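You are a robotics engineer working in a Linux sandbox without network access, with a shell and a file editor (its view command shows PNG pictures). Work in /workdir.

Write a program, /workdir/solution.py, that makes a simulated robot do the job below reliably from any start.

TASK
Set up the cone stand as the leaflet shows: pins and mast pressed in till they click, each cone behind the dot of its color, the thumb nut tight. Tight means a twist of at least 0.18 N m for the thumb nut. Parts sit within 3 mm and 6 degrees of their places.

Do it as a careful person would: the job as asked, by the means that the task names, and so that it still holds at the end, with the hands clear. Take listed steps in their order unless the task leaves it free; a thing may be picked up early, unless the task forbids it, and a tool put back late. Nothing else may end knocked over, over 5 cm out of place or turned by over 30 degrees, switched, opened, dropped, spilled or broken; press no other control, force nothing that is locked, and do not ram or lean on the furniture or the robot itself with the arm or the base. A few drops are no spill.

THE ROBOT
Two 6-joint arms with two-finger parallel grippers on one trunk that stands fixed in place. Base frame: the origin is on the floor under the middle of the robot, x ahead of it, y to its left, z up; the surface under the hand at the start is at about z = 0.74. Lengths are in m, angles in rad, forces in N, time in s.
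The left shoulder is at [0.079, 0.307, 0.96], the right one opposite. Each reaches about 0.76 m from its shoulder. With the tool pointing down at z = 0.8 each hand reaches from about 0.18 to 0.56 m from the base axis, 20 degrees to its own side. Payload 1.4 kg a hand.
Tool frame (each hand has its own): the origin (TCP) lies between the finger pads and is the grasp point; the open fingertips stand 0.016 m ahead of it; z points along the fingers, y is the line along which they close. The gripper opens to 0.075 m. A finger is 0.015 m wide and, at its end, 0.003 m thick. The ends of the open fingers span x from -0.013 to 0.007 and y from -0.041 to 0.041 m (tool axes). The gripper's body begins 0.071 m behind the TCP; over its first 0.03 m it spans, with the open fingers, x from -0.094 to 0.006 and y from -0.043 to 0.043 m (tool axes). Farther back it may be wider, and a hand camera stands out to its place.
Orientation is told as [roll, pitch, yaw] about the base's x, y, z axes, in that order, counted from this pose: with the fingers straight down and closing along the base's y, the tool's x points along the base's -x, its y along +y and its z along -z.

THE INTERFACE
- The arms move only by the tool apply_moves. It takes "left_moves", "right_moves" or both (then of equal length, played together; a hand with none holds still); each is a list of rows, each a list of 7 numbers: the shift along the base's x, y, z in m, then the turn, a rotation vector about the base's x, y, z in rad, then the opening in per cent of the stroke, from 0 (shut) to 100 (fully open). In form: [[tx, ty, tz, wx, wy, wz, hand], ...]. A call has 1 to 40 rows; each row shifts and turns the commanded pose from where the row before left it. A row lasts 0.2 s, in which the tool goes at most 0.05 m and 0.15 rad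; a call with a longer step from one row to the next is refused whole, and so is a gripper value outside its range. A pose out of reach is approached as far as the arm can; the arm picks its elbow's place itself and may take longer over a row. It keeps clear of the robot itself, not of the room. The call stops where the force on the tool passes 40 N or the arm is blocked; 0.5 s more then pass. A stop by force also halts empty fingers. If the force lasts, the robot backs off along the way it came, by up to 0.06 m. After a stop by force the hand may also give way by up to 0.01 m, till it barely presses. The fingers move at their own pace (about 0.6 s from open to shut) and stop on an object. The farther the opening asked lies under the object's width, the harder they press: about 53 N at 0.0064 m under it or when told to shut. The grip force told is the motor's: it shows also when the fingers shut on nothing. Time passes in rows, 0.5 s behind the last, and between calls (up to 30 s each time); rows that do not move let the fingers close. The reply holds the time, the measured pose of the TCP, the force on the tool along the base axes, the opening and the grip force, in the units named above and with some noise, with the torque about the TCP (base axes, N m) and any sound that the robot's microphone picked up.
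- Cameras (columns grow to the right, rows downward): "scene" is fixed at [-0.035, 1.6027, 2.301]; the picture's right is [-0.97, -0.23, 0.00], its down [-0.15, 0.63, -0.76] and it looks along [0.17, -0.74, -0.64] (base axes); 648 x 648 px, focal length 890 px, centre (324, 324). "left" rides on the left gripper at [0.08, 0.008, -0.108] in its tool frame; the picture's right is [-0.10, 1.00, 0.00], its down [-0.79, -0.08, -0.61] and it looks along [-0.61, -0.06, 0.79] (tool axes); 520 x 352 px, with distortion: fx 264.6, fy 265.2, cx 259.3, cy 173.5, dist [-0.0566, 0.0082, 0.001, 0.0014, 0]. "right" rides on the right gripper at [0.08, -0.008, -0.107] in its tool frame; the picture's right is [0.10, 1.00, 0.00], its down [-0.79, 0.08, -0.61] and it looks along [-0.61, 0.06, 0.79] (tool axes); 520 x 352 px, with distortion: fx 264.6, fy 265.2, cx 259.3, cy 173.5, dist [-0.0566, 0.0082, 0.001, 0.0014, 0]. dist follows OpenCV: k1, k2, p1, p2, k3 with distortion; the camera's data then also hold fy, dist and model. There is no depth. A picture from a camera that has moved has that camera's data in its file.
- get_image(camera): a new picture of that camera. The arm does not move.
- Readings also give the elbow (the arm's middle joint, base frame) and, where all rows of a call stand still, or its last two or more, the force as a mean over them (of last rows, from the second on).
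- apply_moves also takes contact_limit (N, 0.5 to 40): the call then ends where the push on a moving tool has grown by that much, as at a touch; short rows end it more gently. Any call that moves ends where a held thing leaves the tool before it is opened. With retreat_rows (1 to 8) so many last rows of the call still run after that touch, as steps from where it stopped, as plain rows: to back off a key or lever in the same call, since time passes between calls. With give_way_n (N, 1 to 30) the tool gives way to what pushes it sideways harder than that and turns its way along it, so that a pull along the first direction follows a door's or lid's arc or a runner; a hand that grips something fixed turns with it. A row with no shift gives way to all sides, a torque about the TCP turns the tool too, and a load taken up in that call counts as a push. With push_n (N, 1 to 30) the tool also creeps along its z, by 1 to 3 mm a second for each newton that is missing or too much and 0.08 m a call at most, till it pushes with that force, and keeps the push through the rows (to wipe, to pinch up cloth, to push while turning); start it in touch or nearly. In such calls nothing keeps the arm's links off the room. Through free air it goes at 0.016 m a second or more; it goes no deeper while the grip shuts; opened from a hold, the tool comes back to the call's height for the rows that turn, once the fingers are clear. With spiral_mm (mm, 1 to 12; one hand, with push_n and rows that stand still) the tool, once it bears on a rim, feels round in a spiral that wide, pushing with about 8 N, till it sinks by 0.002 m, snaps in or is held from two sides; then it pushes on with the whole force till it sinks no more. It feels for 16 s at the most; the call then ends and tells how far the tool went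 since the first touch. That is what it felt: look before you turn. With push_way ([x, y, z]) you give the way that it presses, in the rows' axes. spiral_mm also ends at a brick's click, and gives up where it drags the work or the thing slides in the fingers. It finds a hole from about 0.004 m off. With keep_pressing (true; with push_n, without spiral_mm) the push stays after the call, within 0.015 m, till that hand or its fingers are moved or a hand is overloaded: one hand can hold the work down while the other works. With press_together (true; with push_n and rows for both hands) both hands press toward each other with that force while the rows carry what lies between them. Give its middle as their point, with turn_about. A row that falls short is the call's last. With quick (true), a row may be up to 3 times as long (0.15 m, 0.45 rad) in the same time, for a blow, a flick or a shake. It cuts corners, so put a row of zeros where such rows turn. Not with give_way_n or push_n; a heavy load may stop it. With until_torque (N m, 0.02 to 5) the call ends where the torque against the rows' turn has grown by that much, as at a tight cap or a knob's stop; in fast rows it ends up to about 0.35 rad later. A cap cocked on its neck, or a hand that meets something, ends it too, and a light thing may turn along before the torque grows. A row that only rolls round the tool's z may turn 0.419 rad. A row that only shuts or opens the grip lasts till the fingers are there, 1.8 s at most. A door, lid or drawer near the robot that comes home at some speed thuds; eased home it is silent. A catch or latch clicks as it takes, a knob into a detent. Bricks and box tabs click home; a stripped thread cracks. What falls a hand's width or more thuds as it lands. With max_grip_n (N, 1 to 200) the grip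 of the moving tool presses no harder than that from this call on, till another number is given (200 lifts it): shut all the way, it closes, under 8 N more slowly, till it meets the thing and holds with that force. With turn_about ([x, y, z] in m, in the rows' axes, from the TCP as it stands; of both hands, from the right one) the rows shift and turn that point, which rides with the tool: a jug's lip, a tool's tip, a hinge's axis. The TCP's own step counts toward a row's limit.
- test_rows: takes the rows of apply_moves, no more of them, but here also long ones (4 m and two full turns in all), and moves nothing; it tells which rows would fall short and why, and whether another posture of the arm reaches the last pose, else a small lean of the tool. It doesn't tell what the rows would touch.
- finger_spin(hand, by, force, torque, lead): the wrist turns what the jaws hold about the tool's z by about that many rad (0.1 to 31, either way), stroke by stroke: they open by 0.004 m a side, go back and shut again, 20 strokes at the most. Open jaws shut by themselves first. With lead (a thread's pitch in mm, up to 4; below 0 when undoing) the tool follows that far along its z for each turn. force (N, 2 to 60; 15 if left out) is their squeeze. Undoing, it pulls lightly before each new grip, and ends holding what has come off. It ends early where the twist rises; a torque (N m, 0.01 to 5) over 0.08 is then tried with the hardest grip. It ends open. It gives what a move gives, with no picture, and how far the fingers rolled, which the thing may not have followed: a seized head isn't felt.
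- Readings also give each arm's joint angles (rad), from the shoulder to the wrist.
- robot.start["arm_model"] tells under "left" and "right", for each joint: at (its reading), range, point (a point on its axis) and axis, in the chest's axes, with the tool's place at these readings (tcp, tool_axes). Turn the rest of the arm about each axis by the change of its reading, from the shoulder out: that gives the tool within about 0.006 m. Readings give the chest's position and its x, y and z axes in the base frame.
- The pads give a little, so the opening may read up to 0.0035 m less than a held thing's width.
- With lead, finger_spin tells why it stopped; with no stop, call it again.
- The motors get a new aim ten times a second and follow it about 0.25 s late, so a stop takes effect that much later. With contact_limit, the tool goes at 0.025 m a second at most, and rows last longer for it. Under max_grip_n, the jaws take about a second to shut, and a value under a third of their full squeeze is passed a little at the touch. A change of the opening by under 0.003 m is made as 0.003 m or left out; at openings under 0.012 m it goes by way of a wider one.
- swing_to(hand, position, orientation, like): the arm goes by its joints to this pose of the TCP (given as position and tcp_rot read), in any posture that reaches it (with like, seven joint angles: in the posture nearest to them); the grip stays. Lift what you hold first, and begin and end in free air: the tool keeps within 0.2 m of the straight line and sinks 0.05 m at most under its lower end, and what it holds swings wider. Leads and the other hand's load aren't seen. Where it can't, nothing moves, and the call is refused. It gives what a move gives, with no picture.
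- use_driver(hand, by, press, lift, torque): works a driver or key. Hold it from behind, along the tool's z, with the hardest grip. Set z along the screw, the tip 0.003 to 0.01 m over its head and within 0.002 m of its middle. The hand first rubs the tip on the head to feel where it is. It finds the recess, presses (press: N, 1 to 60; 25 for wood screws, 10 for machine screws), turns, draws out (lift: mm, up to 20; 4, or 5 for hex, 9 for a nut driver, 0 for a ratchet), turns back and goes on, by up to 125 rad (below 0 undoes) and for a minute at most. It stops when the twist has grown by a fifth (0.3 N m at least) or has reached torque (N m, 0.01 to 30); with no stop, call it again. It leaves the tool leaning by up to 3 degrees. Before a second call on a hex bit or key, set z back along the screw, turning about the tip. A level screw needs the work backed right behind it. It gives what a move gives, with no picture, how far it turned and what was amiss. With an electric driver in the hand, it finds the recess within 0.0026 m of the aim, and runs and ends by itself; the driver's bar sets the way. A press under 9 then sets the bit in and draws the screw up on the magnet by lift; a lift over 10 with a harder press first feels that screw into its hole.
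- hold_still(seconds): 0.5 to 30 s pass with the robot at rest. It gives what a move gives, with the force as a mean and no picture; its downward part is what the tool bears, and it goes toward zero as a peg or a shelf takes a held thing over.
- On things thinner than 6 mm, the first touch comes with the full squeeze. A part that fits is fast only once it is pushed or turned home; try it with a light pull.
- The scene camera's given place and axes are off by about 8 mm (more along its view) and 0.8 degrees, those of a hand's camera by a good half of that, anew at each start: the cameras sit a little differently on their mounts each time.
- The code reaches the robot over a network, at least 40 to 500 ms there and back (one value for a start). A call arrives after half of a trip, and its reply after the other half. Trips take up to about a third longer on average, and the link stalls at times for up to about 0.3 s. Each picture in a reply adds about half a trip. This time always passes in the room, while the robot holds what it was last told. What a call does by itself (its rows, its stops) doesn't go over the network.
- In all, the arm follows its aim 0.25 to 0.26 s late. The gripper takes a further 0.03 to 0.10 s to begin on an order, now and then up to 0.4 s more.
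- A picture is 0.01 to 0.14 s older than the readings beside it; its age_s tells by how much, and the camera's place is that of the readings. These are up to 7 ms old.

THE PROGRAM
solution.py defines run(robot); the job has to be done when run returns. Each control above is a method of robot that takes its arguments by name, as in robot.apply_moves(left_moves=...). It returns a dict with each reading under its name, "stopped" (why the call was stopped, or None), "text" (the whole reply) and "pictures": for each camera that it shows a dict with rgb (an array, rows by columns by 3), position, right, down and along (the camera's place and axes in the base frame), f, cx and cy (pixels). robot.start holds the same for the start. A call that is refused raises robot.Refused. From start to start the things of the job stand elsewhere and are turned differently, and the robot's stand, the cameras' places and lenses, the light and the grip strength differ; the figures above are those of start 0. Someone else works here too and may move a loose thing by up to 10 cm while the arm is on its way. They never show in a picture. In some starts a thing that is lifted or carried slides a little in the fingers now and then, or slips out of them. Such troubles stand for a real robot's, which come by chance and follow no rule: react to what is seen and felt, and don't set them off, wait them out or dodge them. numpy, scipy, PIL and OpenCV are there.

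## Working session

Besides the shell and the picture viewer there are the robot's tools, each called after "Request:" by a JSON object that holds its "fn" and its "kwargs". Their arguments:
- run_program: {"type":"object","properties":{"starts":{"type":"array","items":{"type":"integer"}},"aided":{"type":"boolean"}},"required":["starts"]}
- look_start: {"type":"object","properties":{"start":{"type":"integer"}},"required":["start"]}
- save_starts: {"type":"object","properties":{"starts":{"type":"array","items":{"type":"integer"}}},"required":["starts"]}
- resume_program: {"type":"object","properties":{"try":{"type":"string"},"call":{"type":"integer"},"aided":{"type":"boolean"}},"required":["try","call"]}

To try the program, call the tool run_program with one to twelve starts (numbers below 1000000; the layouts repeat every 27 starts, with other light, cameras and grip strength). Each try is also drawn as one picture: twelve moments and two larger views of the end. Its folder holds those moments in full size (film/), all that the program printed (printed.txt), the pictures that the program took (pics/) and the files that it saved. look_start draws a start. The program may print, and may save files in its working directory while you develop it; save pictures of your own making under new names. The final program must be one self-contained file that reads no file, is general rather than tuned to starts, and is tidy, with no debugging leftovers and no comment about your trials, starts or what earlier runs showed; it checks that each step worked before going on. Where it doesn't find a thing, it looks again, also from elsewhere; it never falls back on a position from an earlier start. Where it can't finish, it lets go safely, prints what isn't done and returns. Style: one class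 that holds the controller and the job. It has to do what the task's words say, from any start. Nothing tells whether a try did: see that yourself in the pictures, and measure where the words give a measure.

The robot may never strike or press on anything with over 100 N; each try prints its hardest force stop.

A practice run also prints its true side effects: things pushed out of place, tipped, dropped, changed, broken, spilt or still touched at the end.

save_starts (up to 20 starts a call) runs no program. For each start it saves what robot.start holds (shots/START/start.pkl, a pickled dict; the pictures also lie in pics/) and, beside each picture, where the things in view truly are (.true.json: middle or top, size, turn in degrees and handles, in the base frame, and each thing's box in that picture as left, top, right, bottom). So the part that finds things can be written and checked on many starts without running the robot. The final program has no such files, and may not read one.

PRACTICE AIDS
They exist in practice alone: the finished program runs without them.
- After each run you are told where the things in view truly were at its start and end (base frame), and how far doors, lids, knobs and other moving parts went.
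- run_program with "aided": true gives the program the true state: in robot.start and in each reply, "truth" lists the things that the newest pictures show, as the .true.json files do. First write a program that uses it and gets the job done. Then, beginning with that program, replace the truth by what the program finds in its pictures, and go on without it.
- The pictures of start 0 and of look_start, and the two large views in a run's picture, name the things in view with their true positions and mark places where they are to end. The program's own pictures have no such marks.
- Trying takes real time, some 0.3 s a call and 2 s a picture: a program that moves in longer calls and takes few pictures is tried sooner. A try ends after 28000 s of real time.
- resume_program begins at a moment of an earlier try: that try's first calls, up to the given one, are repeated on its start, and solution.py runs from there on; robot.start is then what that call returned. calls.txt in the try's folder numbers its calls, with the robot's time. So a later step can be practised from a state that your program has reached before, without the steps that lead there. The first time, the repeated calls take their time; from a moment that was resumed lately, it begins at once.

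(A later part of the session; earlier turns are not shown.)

```bash
cd /workdir; cat src/g_job.py dev.py
```

```text
    # ---- taking a part

    def grasp(self, plan):
        """Closes the fingers on a part, which they follow by sight on their way in; returns its grip."""
        part, hand, spec = plan.part, plan.hand, GRIPS[plan.part.kind]
        self.park(self.other(hand))
        self.open_to(hand, spec.wide)
        self.travel(hand, self.grasp_pose(part, plan.way) @ shift(z=-0.09))
        for back in (0.045, 0.0):
            self.sight(plan, 0.012)
            self.slide(hand, self.grasp_pose(part, plan.way) @ shift(z=-back), settle=True)
        self.sight(plan, 0.005)
        goal = self.grasp_pose(part, plan.way)
        if norm(place_of(goal) - place_of(self.tool(hand))) > 1.5 * MM:
            self.bring(hand, goal, place_of(goal), 1.5 * MM)
        grip = inverse(self.tool(hand)) @ part.frame
        self.shut(hand, spec.force)
        if not 0.7 * spec.width < hand.opening < spec.width + 0.007:
            raise RuntimeError(f'the fingers did not close on the {part.kind}')
        return between_pads(part, grip)

    def take(self, plan):
        part, hand = plan.part, plan.hand
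        part.grip = self.grasp(plan)
        part.hand, hand.load, part.parent = hand, part, None
        self.slide(hand, shift(z=GRIPS[part.kind].lift) @ self.tool(hand), 0.006)
        self.measure(part, None, [])

    def sight(self, plan, reach):
        """Makes sure by a picture that the part is where it was, and that the grasp has room."""
        part, shot = plan.part, self.look(plan.hand)
        base = self.see_base(shot) if part.parent is self.base else None
        self.check_surroundings(shot)
        if base is not None:
            part.frame = base @ part.seat
        elif not self.relocate(part, shot, reach):
            self.forget(part)
            raise RuntimeError(f'the {part.kind} is not where it was')
        if self.taking(plan.hand, part, plan.way, *self.surroundings(part), least=0.01) == 0:
            raise RuntimeError(f'there is no room to take the {part.kind} that way')

    # ---- setting a part down

    def deliver(self, part, place):
        """Carries a held part to its place, fits it there and lets go."""
        hand, eases = part.hand, self.settings(part.hand, part, part.grip, place)
        low, high = self.widest_stroke(eases) if part is self.nut and place.parent else (0, 0)
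        angle = (high if high > low else max(eases, key=eases.get)) * DEG

        def goal(height=0.0):
            return shift(z=height) @ place_frame(place) @ spin(angle) @ inverse(part.grip)

        self.travel(hand, next(goal(place.entry + rise) for rise in (0.045, 0.03, HOVER)
                               if rise == HOVER or joint_room(self.joints(hand, goal(place.entry + rise))) > 0.04))
        lookouts = self.lookouts(part, place, goal())
        self.measure(part, place.parent, lookouts[:1])
        self.travel(hand, goal(place.entry + HOVER), True)
        for offset in PECKS:
            self.line_up(part, place, goal, lookouts)
            if self.work_down(part, place, shift(*offset) @ goal()):
                break
            self.slide(hand, shift(z=place.entry + 0.004 - self.height(part, place)) @ self.tool(hand), 0.004)
        else:
            raise RuntimeError(f'the {part.kind} does not go in')
        if place.parent is self.base and part.kind in ('pin', 'mast'):
            self.press_home(part, place, goal())
        elif high > low:
            self.park(self.other(hand))
            self.screw_down(part, place, low * DEG, high * DEG)
        self.release(part, place)
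        self.confirm(part, hand, lookouts)

    def height(self, part, place):
        """How far a held part is above its seat."""
        return (self.tool(part.hand) @ part.grip)[2, 3] - place_frame(place)[2, 3]

    def line_up(self, part, place, goal, lookouts):
        """Brings a held part exactly over its place, just above where it will touch."""
        for attempt in range(4):
            self.measure(part, place.parent, lookouts)
            wanted = goal(place.entry + 3 * MM)
            miss = gap(wanted @ part.grip, part.frame)
            if norm(miss[:2]) < place.slack and abs(miss[2]) < 2 * MM and norm(miss[3:]) < 1.5 * DEG:
                return
            if norm(miss[:2]) > 0.01:
                self.travel(part.hand, goal(place.entry + HOVER))
            self.bring(part.hand, wanted, carry(wanted, place_of(part.grip)), 0.4 * MM)
            if not lookouts and attempt:
                return

    def work_down(self, part, place, goal):
        """Lowers a part with a light, shaking push; tells whether it went as far as it slides freely."""
        hand, stalls = part.hand, 0
        while stalls < 3:
            before = self.height(part, place)
            aim = max(before - (0.007 if before > place.entry - 0.015 else 0.012), place.free - 2 * MM)
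            self.bear(hand, shift(z=aim) @ goal, part, [2 + stalls] * 7, 1.0 + 0.5 * stalls)
            if self.height(part, place) < place.free + 0.5 * MM:
                return True
            stalls = 0 if self.height(part, place) < before - 1.5 * MM else stalls + 1
        self.unload(part, place, goal, 4)
        return self.height(part, place) < place.free + (2 * MM if place.parent else 0.01)

    def unload(self, part, place, goal, force):
        """Takes a push off a part, slowly."""
        rest = self.height(part, place) + force * GIVE
        self.bear(part.hand, shift(z=rest) @ goal, part, np.linspace(force, 0, 3 + force // 6))

    def press_home(self, part, place, goal):
        """Presses harder and harder till the part clicks."""
        self.clicked = False
        for force in range(8, 53, 4):
            aim = self.height(part, place) - 2 * MM
            self.bear(part.hand, shift(z=aim) @ goal, part, np.linspace(force - 4, force, 3))
            if self.clicked:
                break
        self.bear(part.hand, shift(z=-1 * MM) @ goal, part, np.linspace(force, 0, 3 + force // 6))
        if not self.clicked:
            raise RuntimeError(f'the {part.kind} did not click')

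    def screw_down(self, nut, place, low, high):
        """Turns the nut clockwise, stroke by stroke, till it is tight."""
        hand, height, turned, free = nut.hand, place.free, 0.0, []

        def swing(start, end, push=0.0):
            """Turns the hand about the stud; returns the twist that it reads at the end."""
            angles = np.linspace(start, end, int(abs(end - start) / 0.12) + 2)
            tools = [place_frame(place) @ shift(z=height) @ spin(angle) @ inverse(nut.grip) for angle in angles]
            joints = [self.joints_for(hand, tool) for tool in tools]
            path = [q + 0.85 * JOINT_SLACK * np.clip((q - before) / 0.004, -1, 1)
                    + lead_for(hand.side, q, place_of(place_frame(place)), -UP * push)
                    for before, q in zip(joints, joints[1:])]
            self.run_path(hand, self.leg(hand, self.aimed_joints(hand), path[0])[:-1] + path + path[-1:] * 2)
            lag = turn_of(self.tool(hand) @ inverse(tools[-1]))[2]
            return (hand.torque[2] + lag * JOINT_STIFFNESS[5]) / 2

        def regrip(start, end, force):
            self.open_to(hand, GRIPS['nut'].width + 0.012)
            swing(start, end)
            self.shut(hand, force)
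            self.check_hold(hand)

        while True:
            twist = swing(high, low, 3.0 if turned < 2 * math.pi else 0.0)
            turned += high - low
            height = max(0.0, place.free - PITCH * turned / (2 * math.pi))
            if height < 2.5 * MM and twist > np.median(free) + 0.1:
                break
            if turned > 2 * math.pi * (place.free / PITCH + 4):
                raise RuntimeError('the nut does not get tight')
            free += [twist] * (height > 1.5 * MM)
            regrip(low, high, GRIPS['nut'].force)
        height, at, start = 0.0, low, min(high, low + 45 * DEG)
        for force in (28, 28, 34, 40, 48, 60):
            regrip(at, start, force)
            for at, before in zip(np.linspace(start, low, 4)[1:], np.linspace(start, low, 4)):
                if swing(before, at) - np.median(free) > TIGHT:
                    return
        raise RuntimeError('the nut does not get tight enough')

    def release(self, part, place):
        """Lets go of a part and backs off."""
        hand = part.hand
        self.open_to(hand, hand.opening + 0.014)
        part.hand = hand.load = None
        part.parent, part.seat, part.done = place.parent, place.seat, place.parent not in (None, self.rack)
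        self.put(part, place_frame(place))
        self.slide(hand, self.tool(hand) @ shift(z=-0.05))

    def confirm(self, part, hand, lookouts):
        """Checks by sight that a part has stayed where it was put."""
        shots = [self.look(hand)]
        if not part.done:
            if not self.relocate(part, shots[0], 0.008):
                self.forget(part)
            return
        if part is not self.nut:
            shots.append(self.look(self.other(hand)))
        self.anchor(shots, part.parent)
        fit = self.fit_resting(part, shots, 0.004)
        self.note('confirm', part.kind, [int(s.anchored) for s in shots], fit and round(fit.share, 2), fit and gap(part.frame, fit.frame) * ((1000,) * 3 + (57,) * 3))

    # ---- bringing the base within reach

    def base_goal(self):
        """Where the base can be pulled to, between the trays and on the table; None if it may stay."""
        start = self.base.frame
        rim = frame_lines(0 * UP, *BASE_HALF, (16, 8))[:, :3]
        trays = cv2.dilate(np.uint8(self.tray), np.ones((7, 7), np.uint8))
        for pull in np.arange(start[0, 3] - NEAR_ENOUGH + 0.035, 0.034, -0.005):
            for side in (0.0, 0.007, -0.007, 0.014, -0.014, 0.021, -0.021):
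                goal = shift(-pull, side) @ start
                swept = np.vstack([carry(shift(-pull * share, side * share) @ start, rim) for share in (0.4, 0.7, 1)])
                front = carry(goal, line((-0.06, -0.13, 0), (-0.06, 0.13, 0), 20)[:, :3])
                if not on_map(trays, swept).any() and on_map(self.bare, front).mean() > 0.8:
                    return goal
        return None

    def bring_base_near(self):
        """Pulls the base toward the robot if the arms could not reach over its mast."""
        while (goal := self.base_goal()) is not None:
            swept = [block(frame, *BASE_HALF, 0.0, TABLE, TABLE + 0.1)
                     for frame in (goal, shift(*(place_of(goal) + place_of(self.base.frame)) / 2) @ spin(heading(goal)))]
            loose = [part for part in self.parts if part.kind in ('holder', 'cone', 'bar', 'nut') and not part.done
                     and clearance(balls_at(part.frame, BALLS[part.kind]), swept) < 0.008]
            if loose:
                plan = self.spare_plan(loose[0], [], swept)
                self.take(plan)
                self.deliver(plan.part, plan.place)
            else:
                self.pull_base(goal)

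    def pull_base(self, goal):
        handles = [self.socket] * (not self.mast.done) + [part for part in self.parts if part.done and part.kind != 'bar']
        move, plans = goal @ inverse(self.base.frame), []
        for handle in handles:
            for (name, _), (ease, way) in self.takings(handle).items():
                hand = self.hands[name == 'right']
                if ease > 0 and joint_room(self.joints(hand, move @ self.grasp_pose(handle, way))) > 0.05:
                    plans.append(Record(part=handle, hand=hand, way=way, ease=ease - 3 * abs(handle.seat[1, 3])))
        if not plans:
            raise RuntimeError('the base cannot be pulled nearer')
        plan = max(plans, key=lambda plan: plan.ease)
        hand, before = plan.hand, self.base.frame
        self.grasp(plan)
        if norm(gap(before, self.base.frame)[:2]) < 0.01:
            start = self.tool(hand)
            try:
                self.slide(hand, move @ start, 0.005, settle=True)
            finally:
                self.state[30:32] += (place_of(self.tool(hand)) - place_of(start))[:2]
                self.put(self.base, shift(*self.state[30:32], TABLE) @ spin(self.state[32]))
        self.open_to(hand, GRIPS[plan.part.kind].wide)
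        self.slide(hand, self.tool(hand) @ shift(z=-0.06))
        self.seek_base(hand)

    # ---- the job

    def places(self, kind):
        """The places for a kind that are still empty."""
        places = {
            'pin': [new_place(self.base, pose(hole - UP * 0.012), 12, 4, 1, 0.6) for hole in HOLES],
            'holder': [new_place(self.base, pose(hole), 70, 0, 1, 1.0) for hole in HOLES],
            'cone': [new_place(self.base, pose(hole + UP * 0.0035), 66, 0, 1, 1.5, colour)
                     for hole, colour in zip(HOLES, self.colours)],
            'mast': [new_place(self.base, pose(SOCKET - UP * 0.024), 24, 5, 2, 0.6)],
            'bar': [new_place(self.mast, shift(z=0.162), 28, 0, 2, 0.6)],
            'nut': [new_place(self.bar, shift(z=0.016), 12, 6.5, 1, 0.6)]}[kind]
        return [place for place in places if not any(
            part.kind == kind and part.done and norm(place_of(part.frame) - place_of(place_frame(place))) < 0.02
            for part in self.parts)]

    def fit_next(self, kind):
        """Fits one more part of a kind, or moves one to where it can be taken better."""
        places = self.places(kind)
        held = next((hand.load for hand in self.hands if hand.load), None)
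        if held is None:
            self.bring_base_near()
            plan = self.next_plan([part for part in self.parts if part.kind == kind and not part.done], places)
            if plan.ease < 0.2:
                plan = self.spare_plan(plan.part, [place for place in places if place.colour == plan.part.colour])
            self.take(plan)
            held, places = plan.part, [plan.place]
        options = [(max(self.settings(held.hand, held, held.grip, place).values()), place) for place in places
                   if held.kind == kind and (place.parent is None or place.colour == held.colour)]
        ease, place = max(options, key=lambda option: option[0], default=(0, None))
        self.deliver(held, place if ease > 0 else self.spare_place(held))

    def check_hold(self, hand):
        """Raises if the hand's load has left the fingers."""
        part = hand.load
        if part is not None and hand.order == 0 and hand.opening < 0.6 * GRIPS[part.kind].width:
            part.frame = self.tool(hand) @ part.grip
            part.hand = hand.load = None
            self.forget(part)
            raise RuntimeError(f'the {part.kind} has left the fingers')

    def recover(self):
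        """Frees both hands from whatever they touch, and looks for the base and for lost parts."""
        for hand in self.hands:
            self.stay(hand, 2)
            self.check_hold(hand)
            tool = self.tool(hand)
            if hand.load is not None:
                ways = [shift(z=rise) @ tool for rise in (0.08, 0.05, 0.03)]
            else:
                self.open_to(hand, max(hand.opening + 0.012, 0.02))
                ways = [tool @ shift(z=-back) for back in (0.06, 0.03)]
            ways = [way for way in ways if joint_room(self.joints(hand, way)) > 0.01]
            if ways and clearance(self.balls(hand, hand.q), self.obstacles(hand)) < 0.02:
                self.slide(hand, ways[0], 0.006)
        self.seek_base(min(self.hands, key=lambda hand: hand.load is not None))
        self.find_lost()

    def persist(self, step, *arguments):
        """Does a step; if it fails, recovers and does it again."""
        for attempt in range(ATTEMPTS):
            try:
                if attempt:
                    self.recover()
                return step(*arguments)
            except (RuntimeError, self.robot.Refused) as trouble:
                print(f'Trouble: {trouble}.')
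        raise RuntimeError('a step keeps failing')

    def let_go(self):
        """Sets down what is held and takes both hands clear."""
        for hand in self.hands:
            if hand.load is not None:
                self.deliver(hand.load, self.spare_place(hand.load))
        for hand in self.hands:
            self.park(hand)

    def run(self):
        try:
            self.survey()
            for kind in ORDER:
                for _ in range(12):
                    if self.places(kind):
                        self.persist(self.fit_next, kind)
                if self.places(kind):
                    raise RuntimeError(f'a {kind} cannot be fitted')
        except RuntimeError as trouble:
            print(f'Giving up: {trouble}.')
        self.persist(self.let_go)
        missing = [part.kind for part in self.parts if part.kind in ORDER and not part.done]
        print('Not fitted: ' + ', '.join(missing) if missing else 'The cone stand is set up.')


def run(robot):
    ConeStand(robot).run()

import pickle, time, traceback, os, sys
np.set_printoptions(precision=1, suppress=True, linewidth=250)
RESUME = {}; STOP = None
class Logged:
    def __init__(s, robot): s.r = robot; s.start = robot.start; s.Refused = robot.Refused; s.n = 0; s.first = 0; s.truth = robot.start.get('truth'); s.t = 0; s.calls = []; s.out = open('log.txt', 'w', buffering=1)
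    def say(s, *a): print(f'[{s.n} t{s.t:.0f}]', *a, file=s.out)
    def __getattr__(s, name):
        def call(**k):
            s.n += 1
            r = getattr(s.r, name)(**k)
            if r.get('truth'): s.truth = r['truth']
            s.t = r.get('time_s', s.t)
            extra = [l for l in r['text'].split('\n') if l and not l.startswith(('time_s', 'left_', 'right_', 'chest')) and 'joints allow' not in l]
            if extra and name != 'get_image': s.say('   >>', ' | '.join(extra)[:300])
            s.calls.append((s.n, name, {a: b for a, b in r.items() if a.startswith(('left_', 'right_', 'time'))}))
            return r
        return call
def show(f): return 'None' if f is None else f'{place_of(f)*1000} yaw {heading(f)/DEG:.1f} tilt {tilt_of(f)/DEG:.1f}'
KINDS = {'spool pin': 'pin', 'square mast': 'mast', 'cone holder': 'holder', 'thread guide bar': 'bar', 'thumb nut': 'nut'}
class Stop(Exception): pass
class Dev(ConeStand):
    def __init__(s, robot):
        s.shots = []; s.tag = ''; s.resumed = False; s.troubles = []; s.count = 0; s.bt = None
        if len(robot.start.get('pictures', ())) == 3: super().__init__(Logged(robot))
        else:
            s.robot = Logged(robot); t = round(robot.start['time_s'], 1)
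            path = min(RESUME, key=lambda p: abs(s.load(p)['time'] - t)); s.__dict__.update(s.load(path)); s.robot.n = s.robot.first = s.calls; s.resumed = True
    def load(s, path):
        class U(pickle.Unpickler):
            def find_class(u, m, n): return Part if n == 'Part' else super().find_class(m, n)
        return U(open(path, 'rb')).load()
    def note(s, *a): s.robot.say(*a)
    def state_copy(s): return [dict(kind=p.kind, colour=p.colour, frame=p.frame, seat=p.seat, parent=p.parent and s.parts.index(p.parent), hand=p.hand and p.hand.name, grip=p.grip, done=p.done) for p in s.parts]
    def look(s, hand):
        shot = super().look(hand); o = s.other(hand)
        s.shots.append(dict(n=s.robot.n, file=s.robot.n + 1 - s.robot.first, tag=sys._getframe(1).f_code.co_name + ' ' + s.tag, hand=hand.name, q=hand.q, opening=hand.opening, state=s.state.copy(), mount=hand.mount, mounts=[h.mount for h in s.hands], camera=shot.camera,
            tool=s.tool(hand), other=s.tool(o), oq=o.q, oo=o.opening, f=shot.focal, c=shot.centre, lens=shot.lens, truth=s.robot.truth, parts=s.state_copy(), cream=hand.cream))
        b = [t for t in s.robot.truth or () if 'stand base' in t['name']]
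        if b: s.bt = shift(*b[0]['centre'][:2], TABLE) @ spin((b[0]['yaw'] + 90) * DEG)
        return shot
    def error(s, part):
        if not s.robot.truth or s.bt is None or part.frame is None: return ''
        mid = carry(s.bt @ inverse(s.base.frame) @ part.frame, UP * SHAPES[part.kind][-1][-1] * MM / 2)
        c = [t for t in s.robot.truth if ('cone' if t['name'].endswith('thread cone') else KINDS.get(t['name'])) == part.kind]
        if not c: return ''
        t = min(c, key=lambda t: norm(mid - t['centre']))
        return f"ERR {(mid - t['centre']) * 1000} tilt {tilt_of(part.frame)/DEG:.1f}/{t['tilt']}"
    def survey(s):
        if s.resumed: return
        s.tag = 'survey'; super().survey(); s.note('base', show(s.base.frame), s.colours)
        for p in s.parts: s.note(' ', p.kind, p.colour or '', show(p.frame))
    def persist(s, step, *a):
        s.count += 1; s.checkpoint(f'{s.count:02d}_' + '_'.join(map(str, a)))
        if STOP and STOP(s, a): raise Stop
        def logged(*a):
            try: return step(*a)
            except Exception as e:
                s.note('TROUBLE', repr(e), [f'{f.name}:{f.lineno}' for f in traceback.extract_tb(e.__traceback__)][1:]); raise
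        return super().persist(logged, *a)
    def recover(s):
        s.note('recover'); s.tag = 'recover'
        try: super().recover()
        except Exception as e:
            s.note('TROUBLE', repr(e), [f'{f.name}:{f.lineno}' for f in traceback.extract_tb(e.__traceback__)][1:]); raise
    def grasp(s, plan):
        s.tag = plan.part.kind; w = plan.way
        s.note('GRASP', plan.part.kind, plan.part.colour or '', plan.hand.name, f'az {w.azimuth/DEG:.0f} lean {w.lean/DEG:.0f} follow {w.follow} roll {w.roll/DEG:.0f} ease {plan.ease:.2f}', show(plan.part.frame))
        g = super().grasp(plan); s.note(f'  shut {plan.hand.opening*1000:.1f}'); return g
    def fit_resting(s, part, shots, reach):
        fit = super().fit_resting(part, shots, reach)
        if s.tag != 'survey' and sys._getframe(1).f_code.co_name != 'confirm':
            s.note('  fit', sys._getframe(2).f_code.co_name, part.kind, fit and f'{fit.share:.2f} d {(place_of(fit.frame) - place_of(part.frame)) * 1000} z {fit.frame[2,3]*1000:.1f} tilt {tilt_of(fit.frame)/DEG:.1f}')
        return fit
    def deliver(s, part, place):
        s.note('DELIVER', part.kind, place.parent and place.parent.kind, show(place_frame(place))); s.place = place; super().deliver(part, place)
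    def measure(s, part, reference, lookouts):
        super().measure(part, reference, lookouts)
        if reference: s.note('    at', gap(place_frame(s.place), part.frame)[:3] * 1000, s.error(part))
    def bear(s, hand, goal, part, forces, wiggle=0.0):
        try: super().bear(hand, goal, part, forces, wiggle)
        finally:
            f = s.tool(hand) @ part.grip; g = gap(goal @ part.grip, f)
            s.note(f'  bear {forces[-1]:.0f} w{wiggle} aim {((goal @ part.grip)[2,3] - place_frame(s.place)[2,3])*1000:.1f} at', (place_of(f) - place_of(place_frame(s.place))) * 1000, 'rot', g[3:] / DEG, 'F', hand.force)
    def confirm(s, part, hand, lookouts):
        super().confirm(part, hand, lookouts); s.note('  placed', s.error(part))
    def pull_base(s, goal):
        s.note('PULL', show(s.base.frame), '->', show(goal)); super().pull_base(goal); s.note('  base', show(s.base.frame))
    def checkpoint(s, name):
        s.calls = s.robot.n; s.time = s.robot.t
        d = {k: v for k, v in s.__dict__.items() if k not in ('robot', 'shots', 'resumed')}
        open(f'cp_{name}.pkl', 'wb').write(dumps(d)); s.note('checkpoint', name, 'call', s.robot.n, f'cpu {time.process_time():.0f}')
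    def save(s):
        pickle.dump(dict(shots=s.shots, calls=s.robot.calls), open('log.pkl', 'wb'))
import types
sys.modules['partmod'] = types.ModuleType('partmod'); sys.modules['partmod'].Part = Part; Part.__module__ = 'partmod'
dumps = pickle.dumps
def run(robot):
    s = Dev(robot)
    try: s.run()
    except Stop: pass
    except Exception: traceback.print_exc(); s.note(traceback.format_exc())
    finally: s.save()
```

```bash
cd /workdir; ls runs/019_start1 | head -30; grep -v "  bear" runs/019_start1/log.txt | cut -c1-260 | sed -n 18,110p
```

```text
calls.txt
cp_01_pin.pkl
cp_02_.pkl
film
film.png
log.pkl
log.txt
pics
printed.txt
solution.py
[65 t118]   holder  [628.8  96.1 740.1] yaw -89.6 tilt 13.4
[65 t118]   holder  [453.3 266.  743.9] yaw -90.5 tilt 0.8
[65 t118]   nut  [573.4 104.  744.2] yaw -90.0 tilt 2.0
[65 t118] checkpoint 01_pin call 65 cpu 16
[65 t118] PULL [ 494.7 -146.1  740. ] yaw 2.6 tilt 0.0 -> [ 405.  -146.1  740. ] yaw 2.6 tilt 0.0
[65 t118] GRASP socket  right az 0 lean 20 follow 1 roll 0 ease 0.98 [ 537.6 -144.2  761. ] yaw 2.6 tilt 0.0
[73 t139]   fit sight socket 0.44 d [-0.4 -1.6  0.5] z 761.7 tilt 0.8
[73 t139] TROUBLE RuntimeError('the socket is not where it was') ['fit_next:1837', 'bring_base_near:1790', 'pull_base:1998', 'pull_base:1804', 'grasp:1979', 'grasp:1591', 'sight:1617']
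[73 t139] recover
[81 t154] PULL [ 494.8 -146.1  740. ] yaw 2.5 tilt 0.0 -> [ 405.  -146.1  740. ] yaw 2.5 tilt 0.0
[81 t154] GRASP socket  right az 0 lean 20 follow 1 roll 0 ease 0.98 [ 537.8 -144.2  761. ] yaw 2.5 tilt 0.0
[90 t174]   shut 29.9
[95 t186]   base [ 446.9 -147.3  740. ] yaw 0.8 tilt 0.0
[95 t186] PULL [ 446.9 -147.3  740. ] yaw 0.8 tilt 0.0 -> [ 405.  -147.3  740. ] yaw 0.8 tilt 0.0
[95 t186] GRASP socket  right az 0 lean 10 follow 1 roll 0 ease 0.98 [ 489.9 -146.7  761. ] yaw 0.8 tilt 0.0
[104 t205]   shut 29.9
[109 t215]   base [ 439.6 -146.7  740. ] yaw 0.7 tilt 0.0
[109 t215] PULL [ 439.6 -146.7  740. ] yaw 0.7 tilt 0.0 -> [ 405.  -146.7  740. ] yaw 0.7 tilt 0.0
[109 t215] GRASP socket  right az 0 lean 10 follow 1 roll 0 ease 0.98 [ 482.6 -146.1  761. ] yaw 0.7 tilt 0.0
[118 t234]   shut 30.1
[123 t243]   base [ 440.8 -145.9  740. ] yaw 0.8 tilt 0.0
[123 t243] PULL [ 440.8 -145.9  740. ] yaw 0.8 tilt 0.0 -> [ 405.  -145.9  740. ] yaw 0.8 tilt 0.0
[123 t243] GRASP socket  right az 0 lean 10 follow 1 roll 0 ease 0.98 [ 483.8 -145.3  761. ] yaw 0.8 tilt 0.0
[135 t271]   shut 29.9
[140 t281]   base [ 441.  -146.8  740. ] yaw 0.8 tilt 0.0
[140 t281] PULL [ 441.  -146.8  740. ] yaw 0.8 tilt 0.0 -> [ 405.  -146.8  740. ] yaw 0.8 tilt 0.0
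[140 t281] GRASP socket  right az 0 lean 10 follow 1 roll 0 ease 0.98 [ 484.  -146.2  761. ] yaw 0.8 tilt 0.0
[151 t306]   shut 29.9
[156 t316]   base [ 439.2 -145.3  740. ] yaw 0.9 tilt 0.0
[156 t316] PULL [ 439.2 -145.3  740. ] yaw 0.9 tilt 0.0 -> [ 405.  -145.3  740. ] yaw 0.9 tilt 0.0
[156 t316] GRASP socket  right az 0 lean 10 follow 1 roll 0 ease 0.98 [ 482.2 -144.7  761. ] yaw 0.9 tilt 0.0
[165 t334]   shut 29.9
[170 t344]   base [ 442.  -146.1  740. ] yaw 0.9 tilt 0.0
[170 t344] PULL [ 442.  -146.1  740. ] yaw 0.9 tilt 0.0 -> [ 405.  -146.1  740. ] yaw 0.9 tilt 0.0
[170 t344] GRASP socket  right az 0 lean 10 follow 1 roll 0 ease 0.98 [ 485.  -145.5  761. ] yaw 0.9 tilt 0.0
[179 t362]   shut 29.9
[184 t372]   base [ 439.4 -145.3  740. ] yaw 0.9 tilt 0.0
[184 t372] PULL [ 439.4 -145.3  740. ] yaw 0.9 tilt 0.0 -> [ 405.  -145.3  740. ] yaw 0.9 tilt 0.0
[184 t372] GRASP socket  right az 0 lean 10 follow 1 roll 0 ease 0.98 [ 482.4 -144.6  761. ] yaw 0.9 tilt 0.0
[195 t397]   shut 29.9
[200 t407]   base [ 441.4 -145.   740. ] yaw 0.8 tilt 0.0
[200 t407] PULL [ 441.4 -145.   740. ] yaw 0.8 tilt 0.0 -> [ 405. -145.  740.] yaw 0.8 tilt 0.0
[200 t407] GRASP socket  right az 0 lean 10 follow 1 roll 0 ease 0.98 [ 484.4 -144.4  761. ] yaw 0.8 tilt 0.0
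[210 t429]   shut 29.9
[215 t439]   base [ 439.8 -144.9  740. ] yaw 0.8 tilt 0.0
[215 t439] PULL [ 439.8 -144.9  740. ] yaw 0.8 tilt 0.0 -> [ 405.  -144.9  740. ] yaw 0.8 tilt 0.0
[215 t439] GRASP socket  right az 0 lean 10 follow 1 roll 0 ease 0.98 [ 482.8 -144.4  761. ] yaw 0.8 tilt 0.0
[225 t461]   shut 29.9
[230 t470]   base [ 441.8 -145.6  740. ] yaw 0.7 tilt 0.0
[230 t470] PULL [ 441.8 -145.6  740. ] yaw 0.7 tilt 0.0 -> [ 405.  -145.6  740. ] yaw 0.7 tilt 0.0
[230 t470] GRASP socket  right az 0 lean 10 follow 1 roll 0 ease 0.98 [ 484.8 -145.   761. ] yaw 0.7 tilt 0.0
[239 t489]   shut 29.9
[244 t499]   base [ 439.6 -144.7  740. ] yaw 0.7 tilt 0.0
[244 t499] PULL [ 439.6 -144.7  740. ] yaw 0.7 tilt 0.0 -> [ 405.  -144.7  740. ] yaw 0.7 tilt 0.0
[244 t499] GRASP socket  right az 0 lean 10 follow 1 roll 0 ease 0.98 [ 482.6 -144.1  761. ] yaw 0.7 tilt 0.0
[253 t518]   shut 29.9
[258 t527]   base [ 441.1 -144.7  740. ] yaw 0.9 tilt 0.0
[258 t527] PULL [ 441.1 -144.7  740. ] yaw 0.9 tilt 0.0 -> [ 405.  -144.7  740. ] yaw 0.9 tilt 0.0
[258 t527] GRASP socket  right az 0 lean 10 follow 1 roll 0 ease 0.98 [ 484.1 -144.   761. ] yaw 0.9 tilt 0.0
[267 t546]   shut 29.9
[272 t556]   base [ 441.3 -144.4  740. ] yaw 0.9 tilt 0.0
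[272 t556] PULL [ 441.3 -144.4  740. ] yaw 0.9 tilt 0.0 -> [ 405.  -144.4  740. ] yaw 0.9 tilt 0.0
[272 t556] GRASP socket  right az 0 lean 10 follow 1 roll 0 ease 0.98 [ 484.3 -143.8  761. ] yaw 0.9 tilt 0.0
[281 t575]   shut 29.9
[286 t585]   base [ 439.8 -144.8  740. ] yaw 0.9 tilt 0.0
[286 t585] PULL [ 439.8 -144.8  740. ] yaw 0.9 tilt 0.0 -> [ 405.  -144.8  740. ] yaw 0.9 tilt 0.0
[286 t585] GRASP socket  right az 0 lean 10 follow 1 roll 0 ease 0.98 [ 482.8 -144.2  761. ] yaw 0.9 tilt 0.0
[296 t606]   shut 29.9
[301 t616]   base [ 441.8 -144.4  740. ] yaw 0.9 tilt 0.0
[301 t616] PULL [ 441.8 -144.4  740. ] yaw 0.9 tilt 0.0 -> [ 405.  -144.4  740. ] yaw 0.9 tilt 0.0
[301 t616] GRASP socket  right az 0 lean 10 follow 1 roll 0 ease 0.98 [ 484.8 -143.8  761. ] yaw 0.9 tilt 0.0
[310 t634]   shut 29.9
[315 t644]   base [ 439.9 -144.   740. ] yaw 0.8 tilt 0.0
[315 t644] PULL [ 439.9 -144.   740. ] yaw 0.8 tilt 0.0 -> [ 405. -144.  740.] yaw 0.8 tilt 0.0
[315 t644] GRASP socket  right az 0 lean 10 follow 1 roll 0 ease 0.98 [ 482.9 -143.3  761. ] yaw 0.8 tilt 0.0
[324 t663]   shut 29.9
[329 t673]   base [ 442.3 -145.1  740. ] yaw 0.9 tilt 0.0
[329 t673] PULL [ 442.3 -145.1  740. ] yaw 0.9 tilt 0.0 -> [ 405.  -145.1  740. ] yaw 0.9 tilt 0.0
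[329 t673] GRASP socket  right az 0 lean 10 follow 1 roll 0 ease 0.98 [ 485.3 -144.5  761. ] yaw 0.9 tilt 0.0
[341 t701]   shut 29.9
[346 t711]   base [ 437.5 -144.9  740. ] yaw 0.9 tilt 0.0
[346 t711] GRASP pin  left az 345 lean 38 follow 1 roll 0 ease 0.84 [498.  144.7 750.1] yaw -2.7 tilt 0.3
[350 t722]   fit sight pin 0.99 d [-0.1  2.3  1.6] z 751.7 tilt 0.4
[352 t727]   fit sight pin 0.84 d [-1.1  1.6 -1.7] z 750.0 tilt 0.2
[354 t731]   fit sight pin 0.79 d [ 3.9 -1.4  0.8] z 750.8 tilt 0.3
[356 t736]   shut 10.6
[358 t738] measure pin [0] own 0.88/73 [] grip [ 1.1 -1.5  0.4 -1.7 -2.9 -0. ]
[358 t738] DELIVER pin base [ 422.1 -181.1  749. ] yaw 0.9 tilt 0.0
[362 t748] measure pin [1, 1] own 0.82/68 joint 0.49/20 d [-0.9  0.8  0.9] grip [-3.6  0.1  1.3  0.1 -0.8  0.3]
[362 t748]     at [-3.8  2.1 64. ] ERR [-0.9  0.5 -0. ] tilt 1.5/2
[366 t754] measure pin [1, 1] own 0.96/80 joint 0.79/31 d [-1.3  1.2  0.5] grip [ 0.9 -0.7 -0.6  0.2  0.6  0.1]
[366 t754]     at [-2.3  0.1 21. ] ERR [-0.4  0.1 -1.1] tilt 1.0/4
[373 t768] measure pin [1, 1] own 0.93/79 joint 0.82/33 d [-1.3  1.3  0.4] grip [-0.8  1.5 -0.8  1.   2.4  0.3]
```

```bash
cd /workdir; cut -c1-230 runs/019_start1/log.txt | awk -F'[][ ]' '$2>=373' | head -90; tail -12 runs/019_start1/printed.txt | cut -c1-300
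```

```text
[373 t768] measure pin [1, 1] own 0.93/79 joint 0.82/33 d [-1.3  1.3  0.4] grip [-0.8  1.5 -0.8  1.   2.4  0.3]
[373 t768]     at [ 1.1  1.  17.8] ERR [-0.7  0.1 -1.2] tilt 2.4/3
[380 t783] measure pin [1, 1] own 0.84/71 joint 0.75/30 d [-0.1  0.3  0.3] grip [0.2 0.1 0.4 0.5 0.8 0.2]
[380 t783]     at [-0.1 -0.9 17.7] ERR [-0.3  0.2 -1.3] tilt 0.9/1
[387 t798] measure pin [1, 1] own 0.87/73 joint 0.78/31 d [-0.3  0.4  0.2] grip [-0.2 -0.3 -1.1 -0.3 -0.1  0.1]
[387 t798]     at [ 0.6 -0.5 17.2] ERR [ 0.2  0.5 -1.8] tilt 0.3/0
[392 t813]   bear 2 w1.0 aim 7.8 at [-1.5  2.6  9.3] rot [ 0.1  0.4 -0.1] F [-4.3  4.9  1. ]
[393 t815]   bear 2 w1.0 aim 2.3 at [-1.1  2.5  8.4] rot [0.1 0.3 0.1] F [-2.2  2.3  2.9]
[394 t817]   bear 3 w1.5 aim 2.0 at [-1.4  1.8  8.9] rot [ 0.3  0.2 -0.2] F [-6.7  9.1  3.3]
[395 t820]   bear 4 w2.0 aim 2.0 at [-1.5  2.2  8.2] rot [ 0.  -0.  -0.3] F [-7.4  7.4  4.4]
[396 t821]   bear 0 w0.0 aim 9.6 at [ 2.4 -1.  16.3] rot [-0.1 -0.7 -0.1] F [-6.6  9.7 -0.2]
[400 t823] measure pin [1, 1] own 0.93/76 joint 0.60/26 d [-2.1  1.4  0.1] grip [ 3.6 -1.6 -0.9 -1.6 -4.4  0.1]
[400 t823]     at [ 4.2 -5.4 16.3] ERR [-0.9 -1.  -3.9] tilt 5.6/0
[407 t838] measure pin [1, 1] own 0.79/68 joint 0.54/25 d [-1.4  0.7 -0.1] grip [ 0.2 -0.  -2.9 -0.3 -0.8  0.2]
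[407 t838]     at [ 0.6  1.  12. ] ERR [-1.1 -0.8 -7. ] tilt 0.8/5
[414 t853] measure pin [1, 1] own 0.79/67 joint 0.50/23 d [-2.1  1.3  0.2] grip [ 1.2 -0.7 -0.8 -0.8 -2.7  0.1]
[414 t853]     at [ 0.6  1.5 11.4] ERR [-1.6 -0.1 -7.6] tilt 2.5/6
[414 t853] TROUBLE RuntimeError("a pose is out of the left arm's reach") ['fit_next:1846', 'deliver:1986', 'deliver:1638', 'line_up:1666', 'bring:966', 'slide:957', 'straight:949', 'joints_for:882']
[414 t853] recover
[421 t871] DELIVER pin base [ 424.  -111.5  749. ] yaw 0.6 tilt 0.0
[422 t878]    >> left hand out of reach, approached as far as the arm can: row 26 (row 26: the arm would meet the other arm; short by 0.006 m and 0.017 rad)
[422 t878] TROUBLE RuntimeError('the left arm was stopped: out of reach') ['fit_next:1846', 'deliver:1986', 'deliver:1632', 'travel:1051', 'run_path:940']
[422 t878] recover
[424 t880]    >> left hand out of reach, approached as far as the arm can: row 1 (row 1: the arm would meet the other arm; short by 0.009 m and 0.0 rad)
[424 t880] TROUBLE RuntimeError('the left arm was stopped: out of reach') ['recover:1870', 'slide:958', 'run_path:940']
[424 t880] recover
[426 t882]    >> left hand out of reach, approached as far as the arm can: row 1 (row 1: the arm would meet the other arm; short by 0.01 m and 0.0 rad)
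[426 t882] TROUBLE RuntimeError('the left arm was stopped: out of reach') ['recover:1870', 'slide:958', 'run_path:940']
[426 t882] recover
[428 t884]    >> left hand out of reach, approached as far as the arm can: row 1 (row 1: the arm would meet the other arm; short by 0.01 m and 0.0 rad)
[428 t884] TROUBLE RuntimeError('the left arm was stopped: out of reach') ['recover:1870', 'slide:958', 'run_path:940']
[428 t884] checkpoint 02_ call 428 cpu 39
[428 t884] DELIVER pin rack [498.  144.7 750.1] yaw -2.7 tilt 0.3
[430 t887] measure pin [0] own 0.64/56 [] grip [ 0.8  1.5 -1.  -0.4 -1.1 -0.1]
[430 t887]     at [-1.1 -8.9 58.8] ERR [-1.7  2.5 -9.2] tilt 1.5/8
[432 t891] measure pin [0] own 0.71/58 [] grip [ 4.7 -1.7  0.  -0.9 -2.5 -0. ]
[432 t891]     at [  0.8 -11.3  17.9] ERR [ 0.5  0.4 -9.1] tilt 2.1/10
[438 t906] measure pin [0] own 0.76/64 [] grip [-0.6  0.3  1.1 -0.2 -1.1 -0. ]
[438 t906]     at [ 0.8 -0.3 17.4] ERR [-1.3  0.1 -7.5] tilt 1.0/13
[443 t920]   bear 2 w1.0 aim 6.6 at [-4.2  1.7  5.4] rot [ 0.4  0.6 -0.1] F [-1.7  0.6  0.2]
[444 t923]   bear 2 w1.0 aim 0.0 at [-3.3  1.9  4.9] rot [ 0.2  0.4 -0. ] F [1.2 0.3 4.7]
[445 t925]   bear 3 w1.5 aim 0.0 at [-3.1  1.2  4.6] rot [ 0.4  0.4 -0.1] F [-6.7  2.7  4.1]
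[446 t927]   bear 4 w2.0 aim 0.0 at [-3.4  2.2  4.5] rot [ 0.3  0.4 -0.2] F [-1.   0.6  6. ]
[447 t928]   bear 0 w0.0 aim 5.9 at [-1.6  0.8  6.7] rot [ 0.2  0.2 -0.1] F [-0.9  0.4  0.5]
[449 t929] measure pin [0] own 0.77/64 [] grip [-0.2 -0.3  0.3 -0.7 -0.8 -0. ]
[449 t929]     at [-1.9  1.5 13.5] ERR [-1.3  2.2 -7.4] tilt 0.4/15
[454 t942] measure pin [0] own 0.77/63 [] grip [ 0.3 -0.2  1.  -0.5 -1.  -0. ]
[454 t942]     at [-0.7  0.4 13.2] ERR [-3.6  1.1 -6.7] tilt 0.7/15
[455 t945]   bear 2 w1.0 aim 6.2 at [-3.1  0.5  6.6] rot [ 0.1  0.3 -0.1] F [ 1.   0.1 -0.2]
[456 t947]   bear 2 w1.0 aim 0.0 at [-2.4  0.9  5.4] rot [ 0.3  0.3 -0.1] F [-4.7  2.5  2.7]
[457 t949]   bear 3 w1.5 aim 0.0 at [-1.4  1.6  5.7] rot [ 0.5 -0.  -0.1] F [-2.6  1.7  4.4]
[458 t951]   bear 4 w2.0 aim 0.0 at [-1.4  3.2  5.3] rot [ 0.8 -0.2 -0.3] F [ 1.8 -0.9  6.9]
[459 t952]   bear 0 w0.0 aim 6.7 at [-3.1  2.5  6.5] rot [ 0.6  0.3 -0.2] F [-7.5  3.  -0.8]
[461 t954] measure pin [0] own 0.84/71 [] grip [-2.4  0.7  1.6  0.4  1.   0. ]
[461 t954]     at [-6.7  4.1 16.1] ERR [-4.6  1.6 -3.9] tilt 2.4/17
[466 t967] measure pin [0] own 0.82/69 [] grip [ 1.1 -0.2 -0.2 -0.4 -1.  -0. ]
[466 t967]     at [-0.   0.1 13.8] ERR [-4.8  2.6 -5.1] tilt 0.5/16
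[467 t969]   bear 2 w1.0 aim 6.8 at [-1.5  0.7  7.1] rot [ 0.3  0.4 -0.2] F [ 2.9 -0.4  2.6]
[468 t971]   bear 2 w1.0 aim 0.1 at [-0.1  1.2  7. ] rot [ 0.2  0.1 -0.1] F [0.9 0.6 5.5]
[469 t974]   bear 3 w1.5 aim 0.0 at [0.  2.3 6.5] rot [ 0.2  0.1 -0.1] F [-2.4  1.7  4.3]
[470 t976]   bear 4 w2.0 aim 0.0 at [0.5 3.2 7. ] rot [ 0.4 -0.3 -0.1] F [-6.6  2.2  4.7]
[471 t977]   bear 0 w0.0 aim 8.4 at [ 0.8  3.  10.2] rot [ 0.4 -0.1  0. ] F [-3.2  1.8  0.3]
[473 t978] measure pin [0] own 0.76/65 [] grip [-1.5  0.6  1.   0.7  1.7  0. ]
[473 t978]     at [-1.4  3.7 14.6] ERR [-4.2  2.1 -4.3] tilt 2.6/18
[478 t991] measure pin [0] own 0.83/70 [] grip [ 0.5 -0.2 -0.2 -0.1  0.2 -0. ]
[478 t991]     at [-0.7 -0.9 14. ] ERR [-3.6  2.5 -4.9] tilt 0.7/16
[483 t1006]   bear 2 w1.0 aim 8.6 at [-3.3  1.6  8.1] rot [ 0.1  0.4 -0.1] F [0.8 0.1 0.5]
[484 t1008]   bear 2 w1.0 aim 1.1 at [-2.4  2.   8. ] rot [ 0.1 -0.  -0. ] F [-1.7  1.   3.8]
[485 t1011]   bear 3 w1.5 aim 1.0 at [-2.2  2.1  7.6] rot [ 0.2  0.  -0.1] F [-3.7  0.7  1.9]
[486 t1013]   bear 4 w2.0 aim 0.6 at [-2.1  2.2  7.4] rot [ 0.6 -0.4 -0.2] F [-4.9  2.1  5.3]
[487 t1014]   bear 0 w0.0 aim 8.8 at [-2.2  1.9 10.3] rot [ 0.3 -0.1 -0.1] F [-3.8  1.2 -0.5]
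[489 t1015] measure pin [0] own 0.81/70 [] grip [-1.4  0.6  0.8  0.8  1.6  0. ]
[489 t1015]     at [-5.2  4.1 13.5] ERR [-3.9  2.5 -3.5] tilt 2.7/16
[494 t1028] measure pin [0] own 0.83/72 [] grip [ 0.   0.  -0.3  0.   0.3 -0. ]
[494 t1028]     at [ 1.1  0.1 16. ] ERR [-3.9  2.1 -4. ] tilt 0.6/14
[499 t1043]   bear 2 w1.0 aim 9.4 at [-3.1  2.5  8.8] rot [ 0.3  0.5 -0.1] F [-0.6 -0.8  1.3]
[500 t1045]   bear 2 w1.0 aim 1.8 at [-2.4  2.9  7.9] rot [ 0.3  0.2 -0.2] F [-2.1  0.8  5. ]
[501 t1048]   bear 3 w1.5 aim 0.9 at [-1.6  2.6  8.3] rot [ 0.2 -0.3 -0.2] F [-3.  -0.1  4.9]
[502 t1050]   bear 4 w2.0 aim 1.3 at [-0.8  3.   8.4] rot [ 0.4 -0.4 -0.1] F [-2.9  1.   5.7]
[503 t1051]   bear 0 w0.0 aim 9.8 at [-2.3  3.5  9.9] rot [ 0.4  0.1 -0.1] F [-1.4  0.8 -2.3]
[505 t1052] measure pin [0] own 0.82/71 [] grip [ 1.2 -0.5 -1.3 -0.5 -1.6 -0. ]
[505 t1052]     at [-4.2  4.3  9.3] ERR [-4.   2.6 -7.6] tilt 0.8/15
[510 t1065] measure pin [0] own 0.82/70 [] grip [-0.5  0.1  0.8 -0.3 -0.  -0. ]
[510 t1065]     at [-0.8 -0.4 14.8] ERR [-5.   1.9 -5.1] tilt 0.3/17
[511 t1067]   bear 2 w1.0 aim 7.8 at [-1.7  2.1  7.3] rot [0.1 0.5 0.2] F [-5.8  0.7 -0.3]
[512 t1070]   bear 2 w1.0 aim 0.3 at [-1.4  1.5  7.2] rot [0.1 0.2 0.1] F [ 1.7 -1.3  5.7]
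[513 t1072]   bear 3 w1.5 aim 0.2 at [-0.9  2.2  7.2] rot [ 0.3  0.1 -0.1] F [ 0.6 -0.4  5.6]
[514 t1074]   bear 4 w2.0 aim 0.2 at [-0.3  1.5  6.8] rot [ 0.5 -0.4 -0.1] F [-0.8  1.4  6. ]
[515 t1075]   bear 0 w0.0 aim 8.2 at [0.3 0.2 8.8] rot [ 0.3 -0.3 -0.1] F [-7.4  4.4 -0.7]
[517 t1076] measure pin [0] own 0.83/72 [] grip [-0.9  0.3  0.8  0.3  0.7  0. ]
Trouble: the socket is not where it was.
Trouble: a pose is out of the left arm's reach.
Trouble: the left arm was stopped: out of reach.
Trouble: the left arm was stopped: out of reach.
Trouble: the left arm was stopped: out of reach.
Trouble: the left arm was stopped: out of reach.
Giving up: a step keeps failing.
Trouble: the pin does not go in.
Not fitted: pin, pin, pin, pin, mast, cone, cone, cone, cone, bar, holder, holder, holder, holder, nut
```

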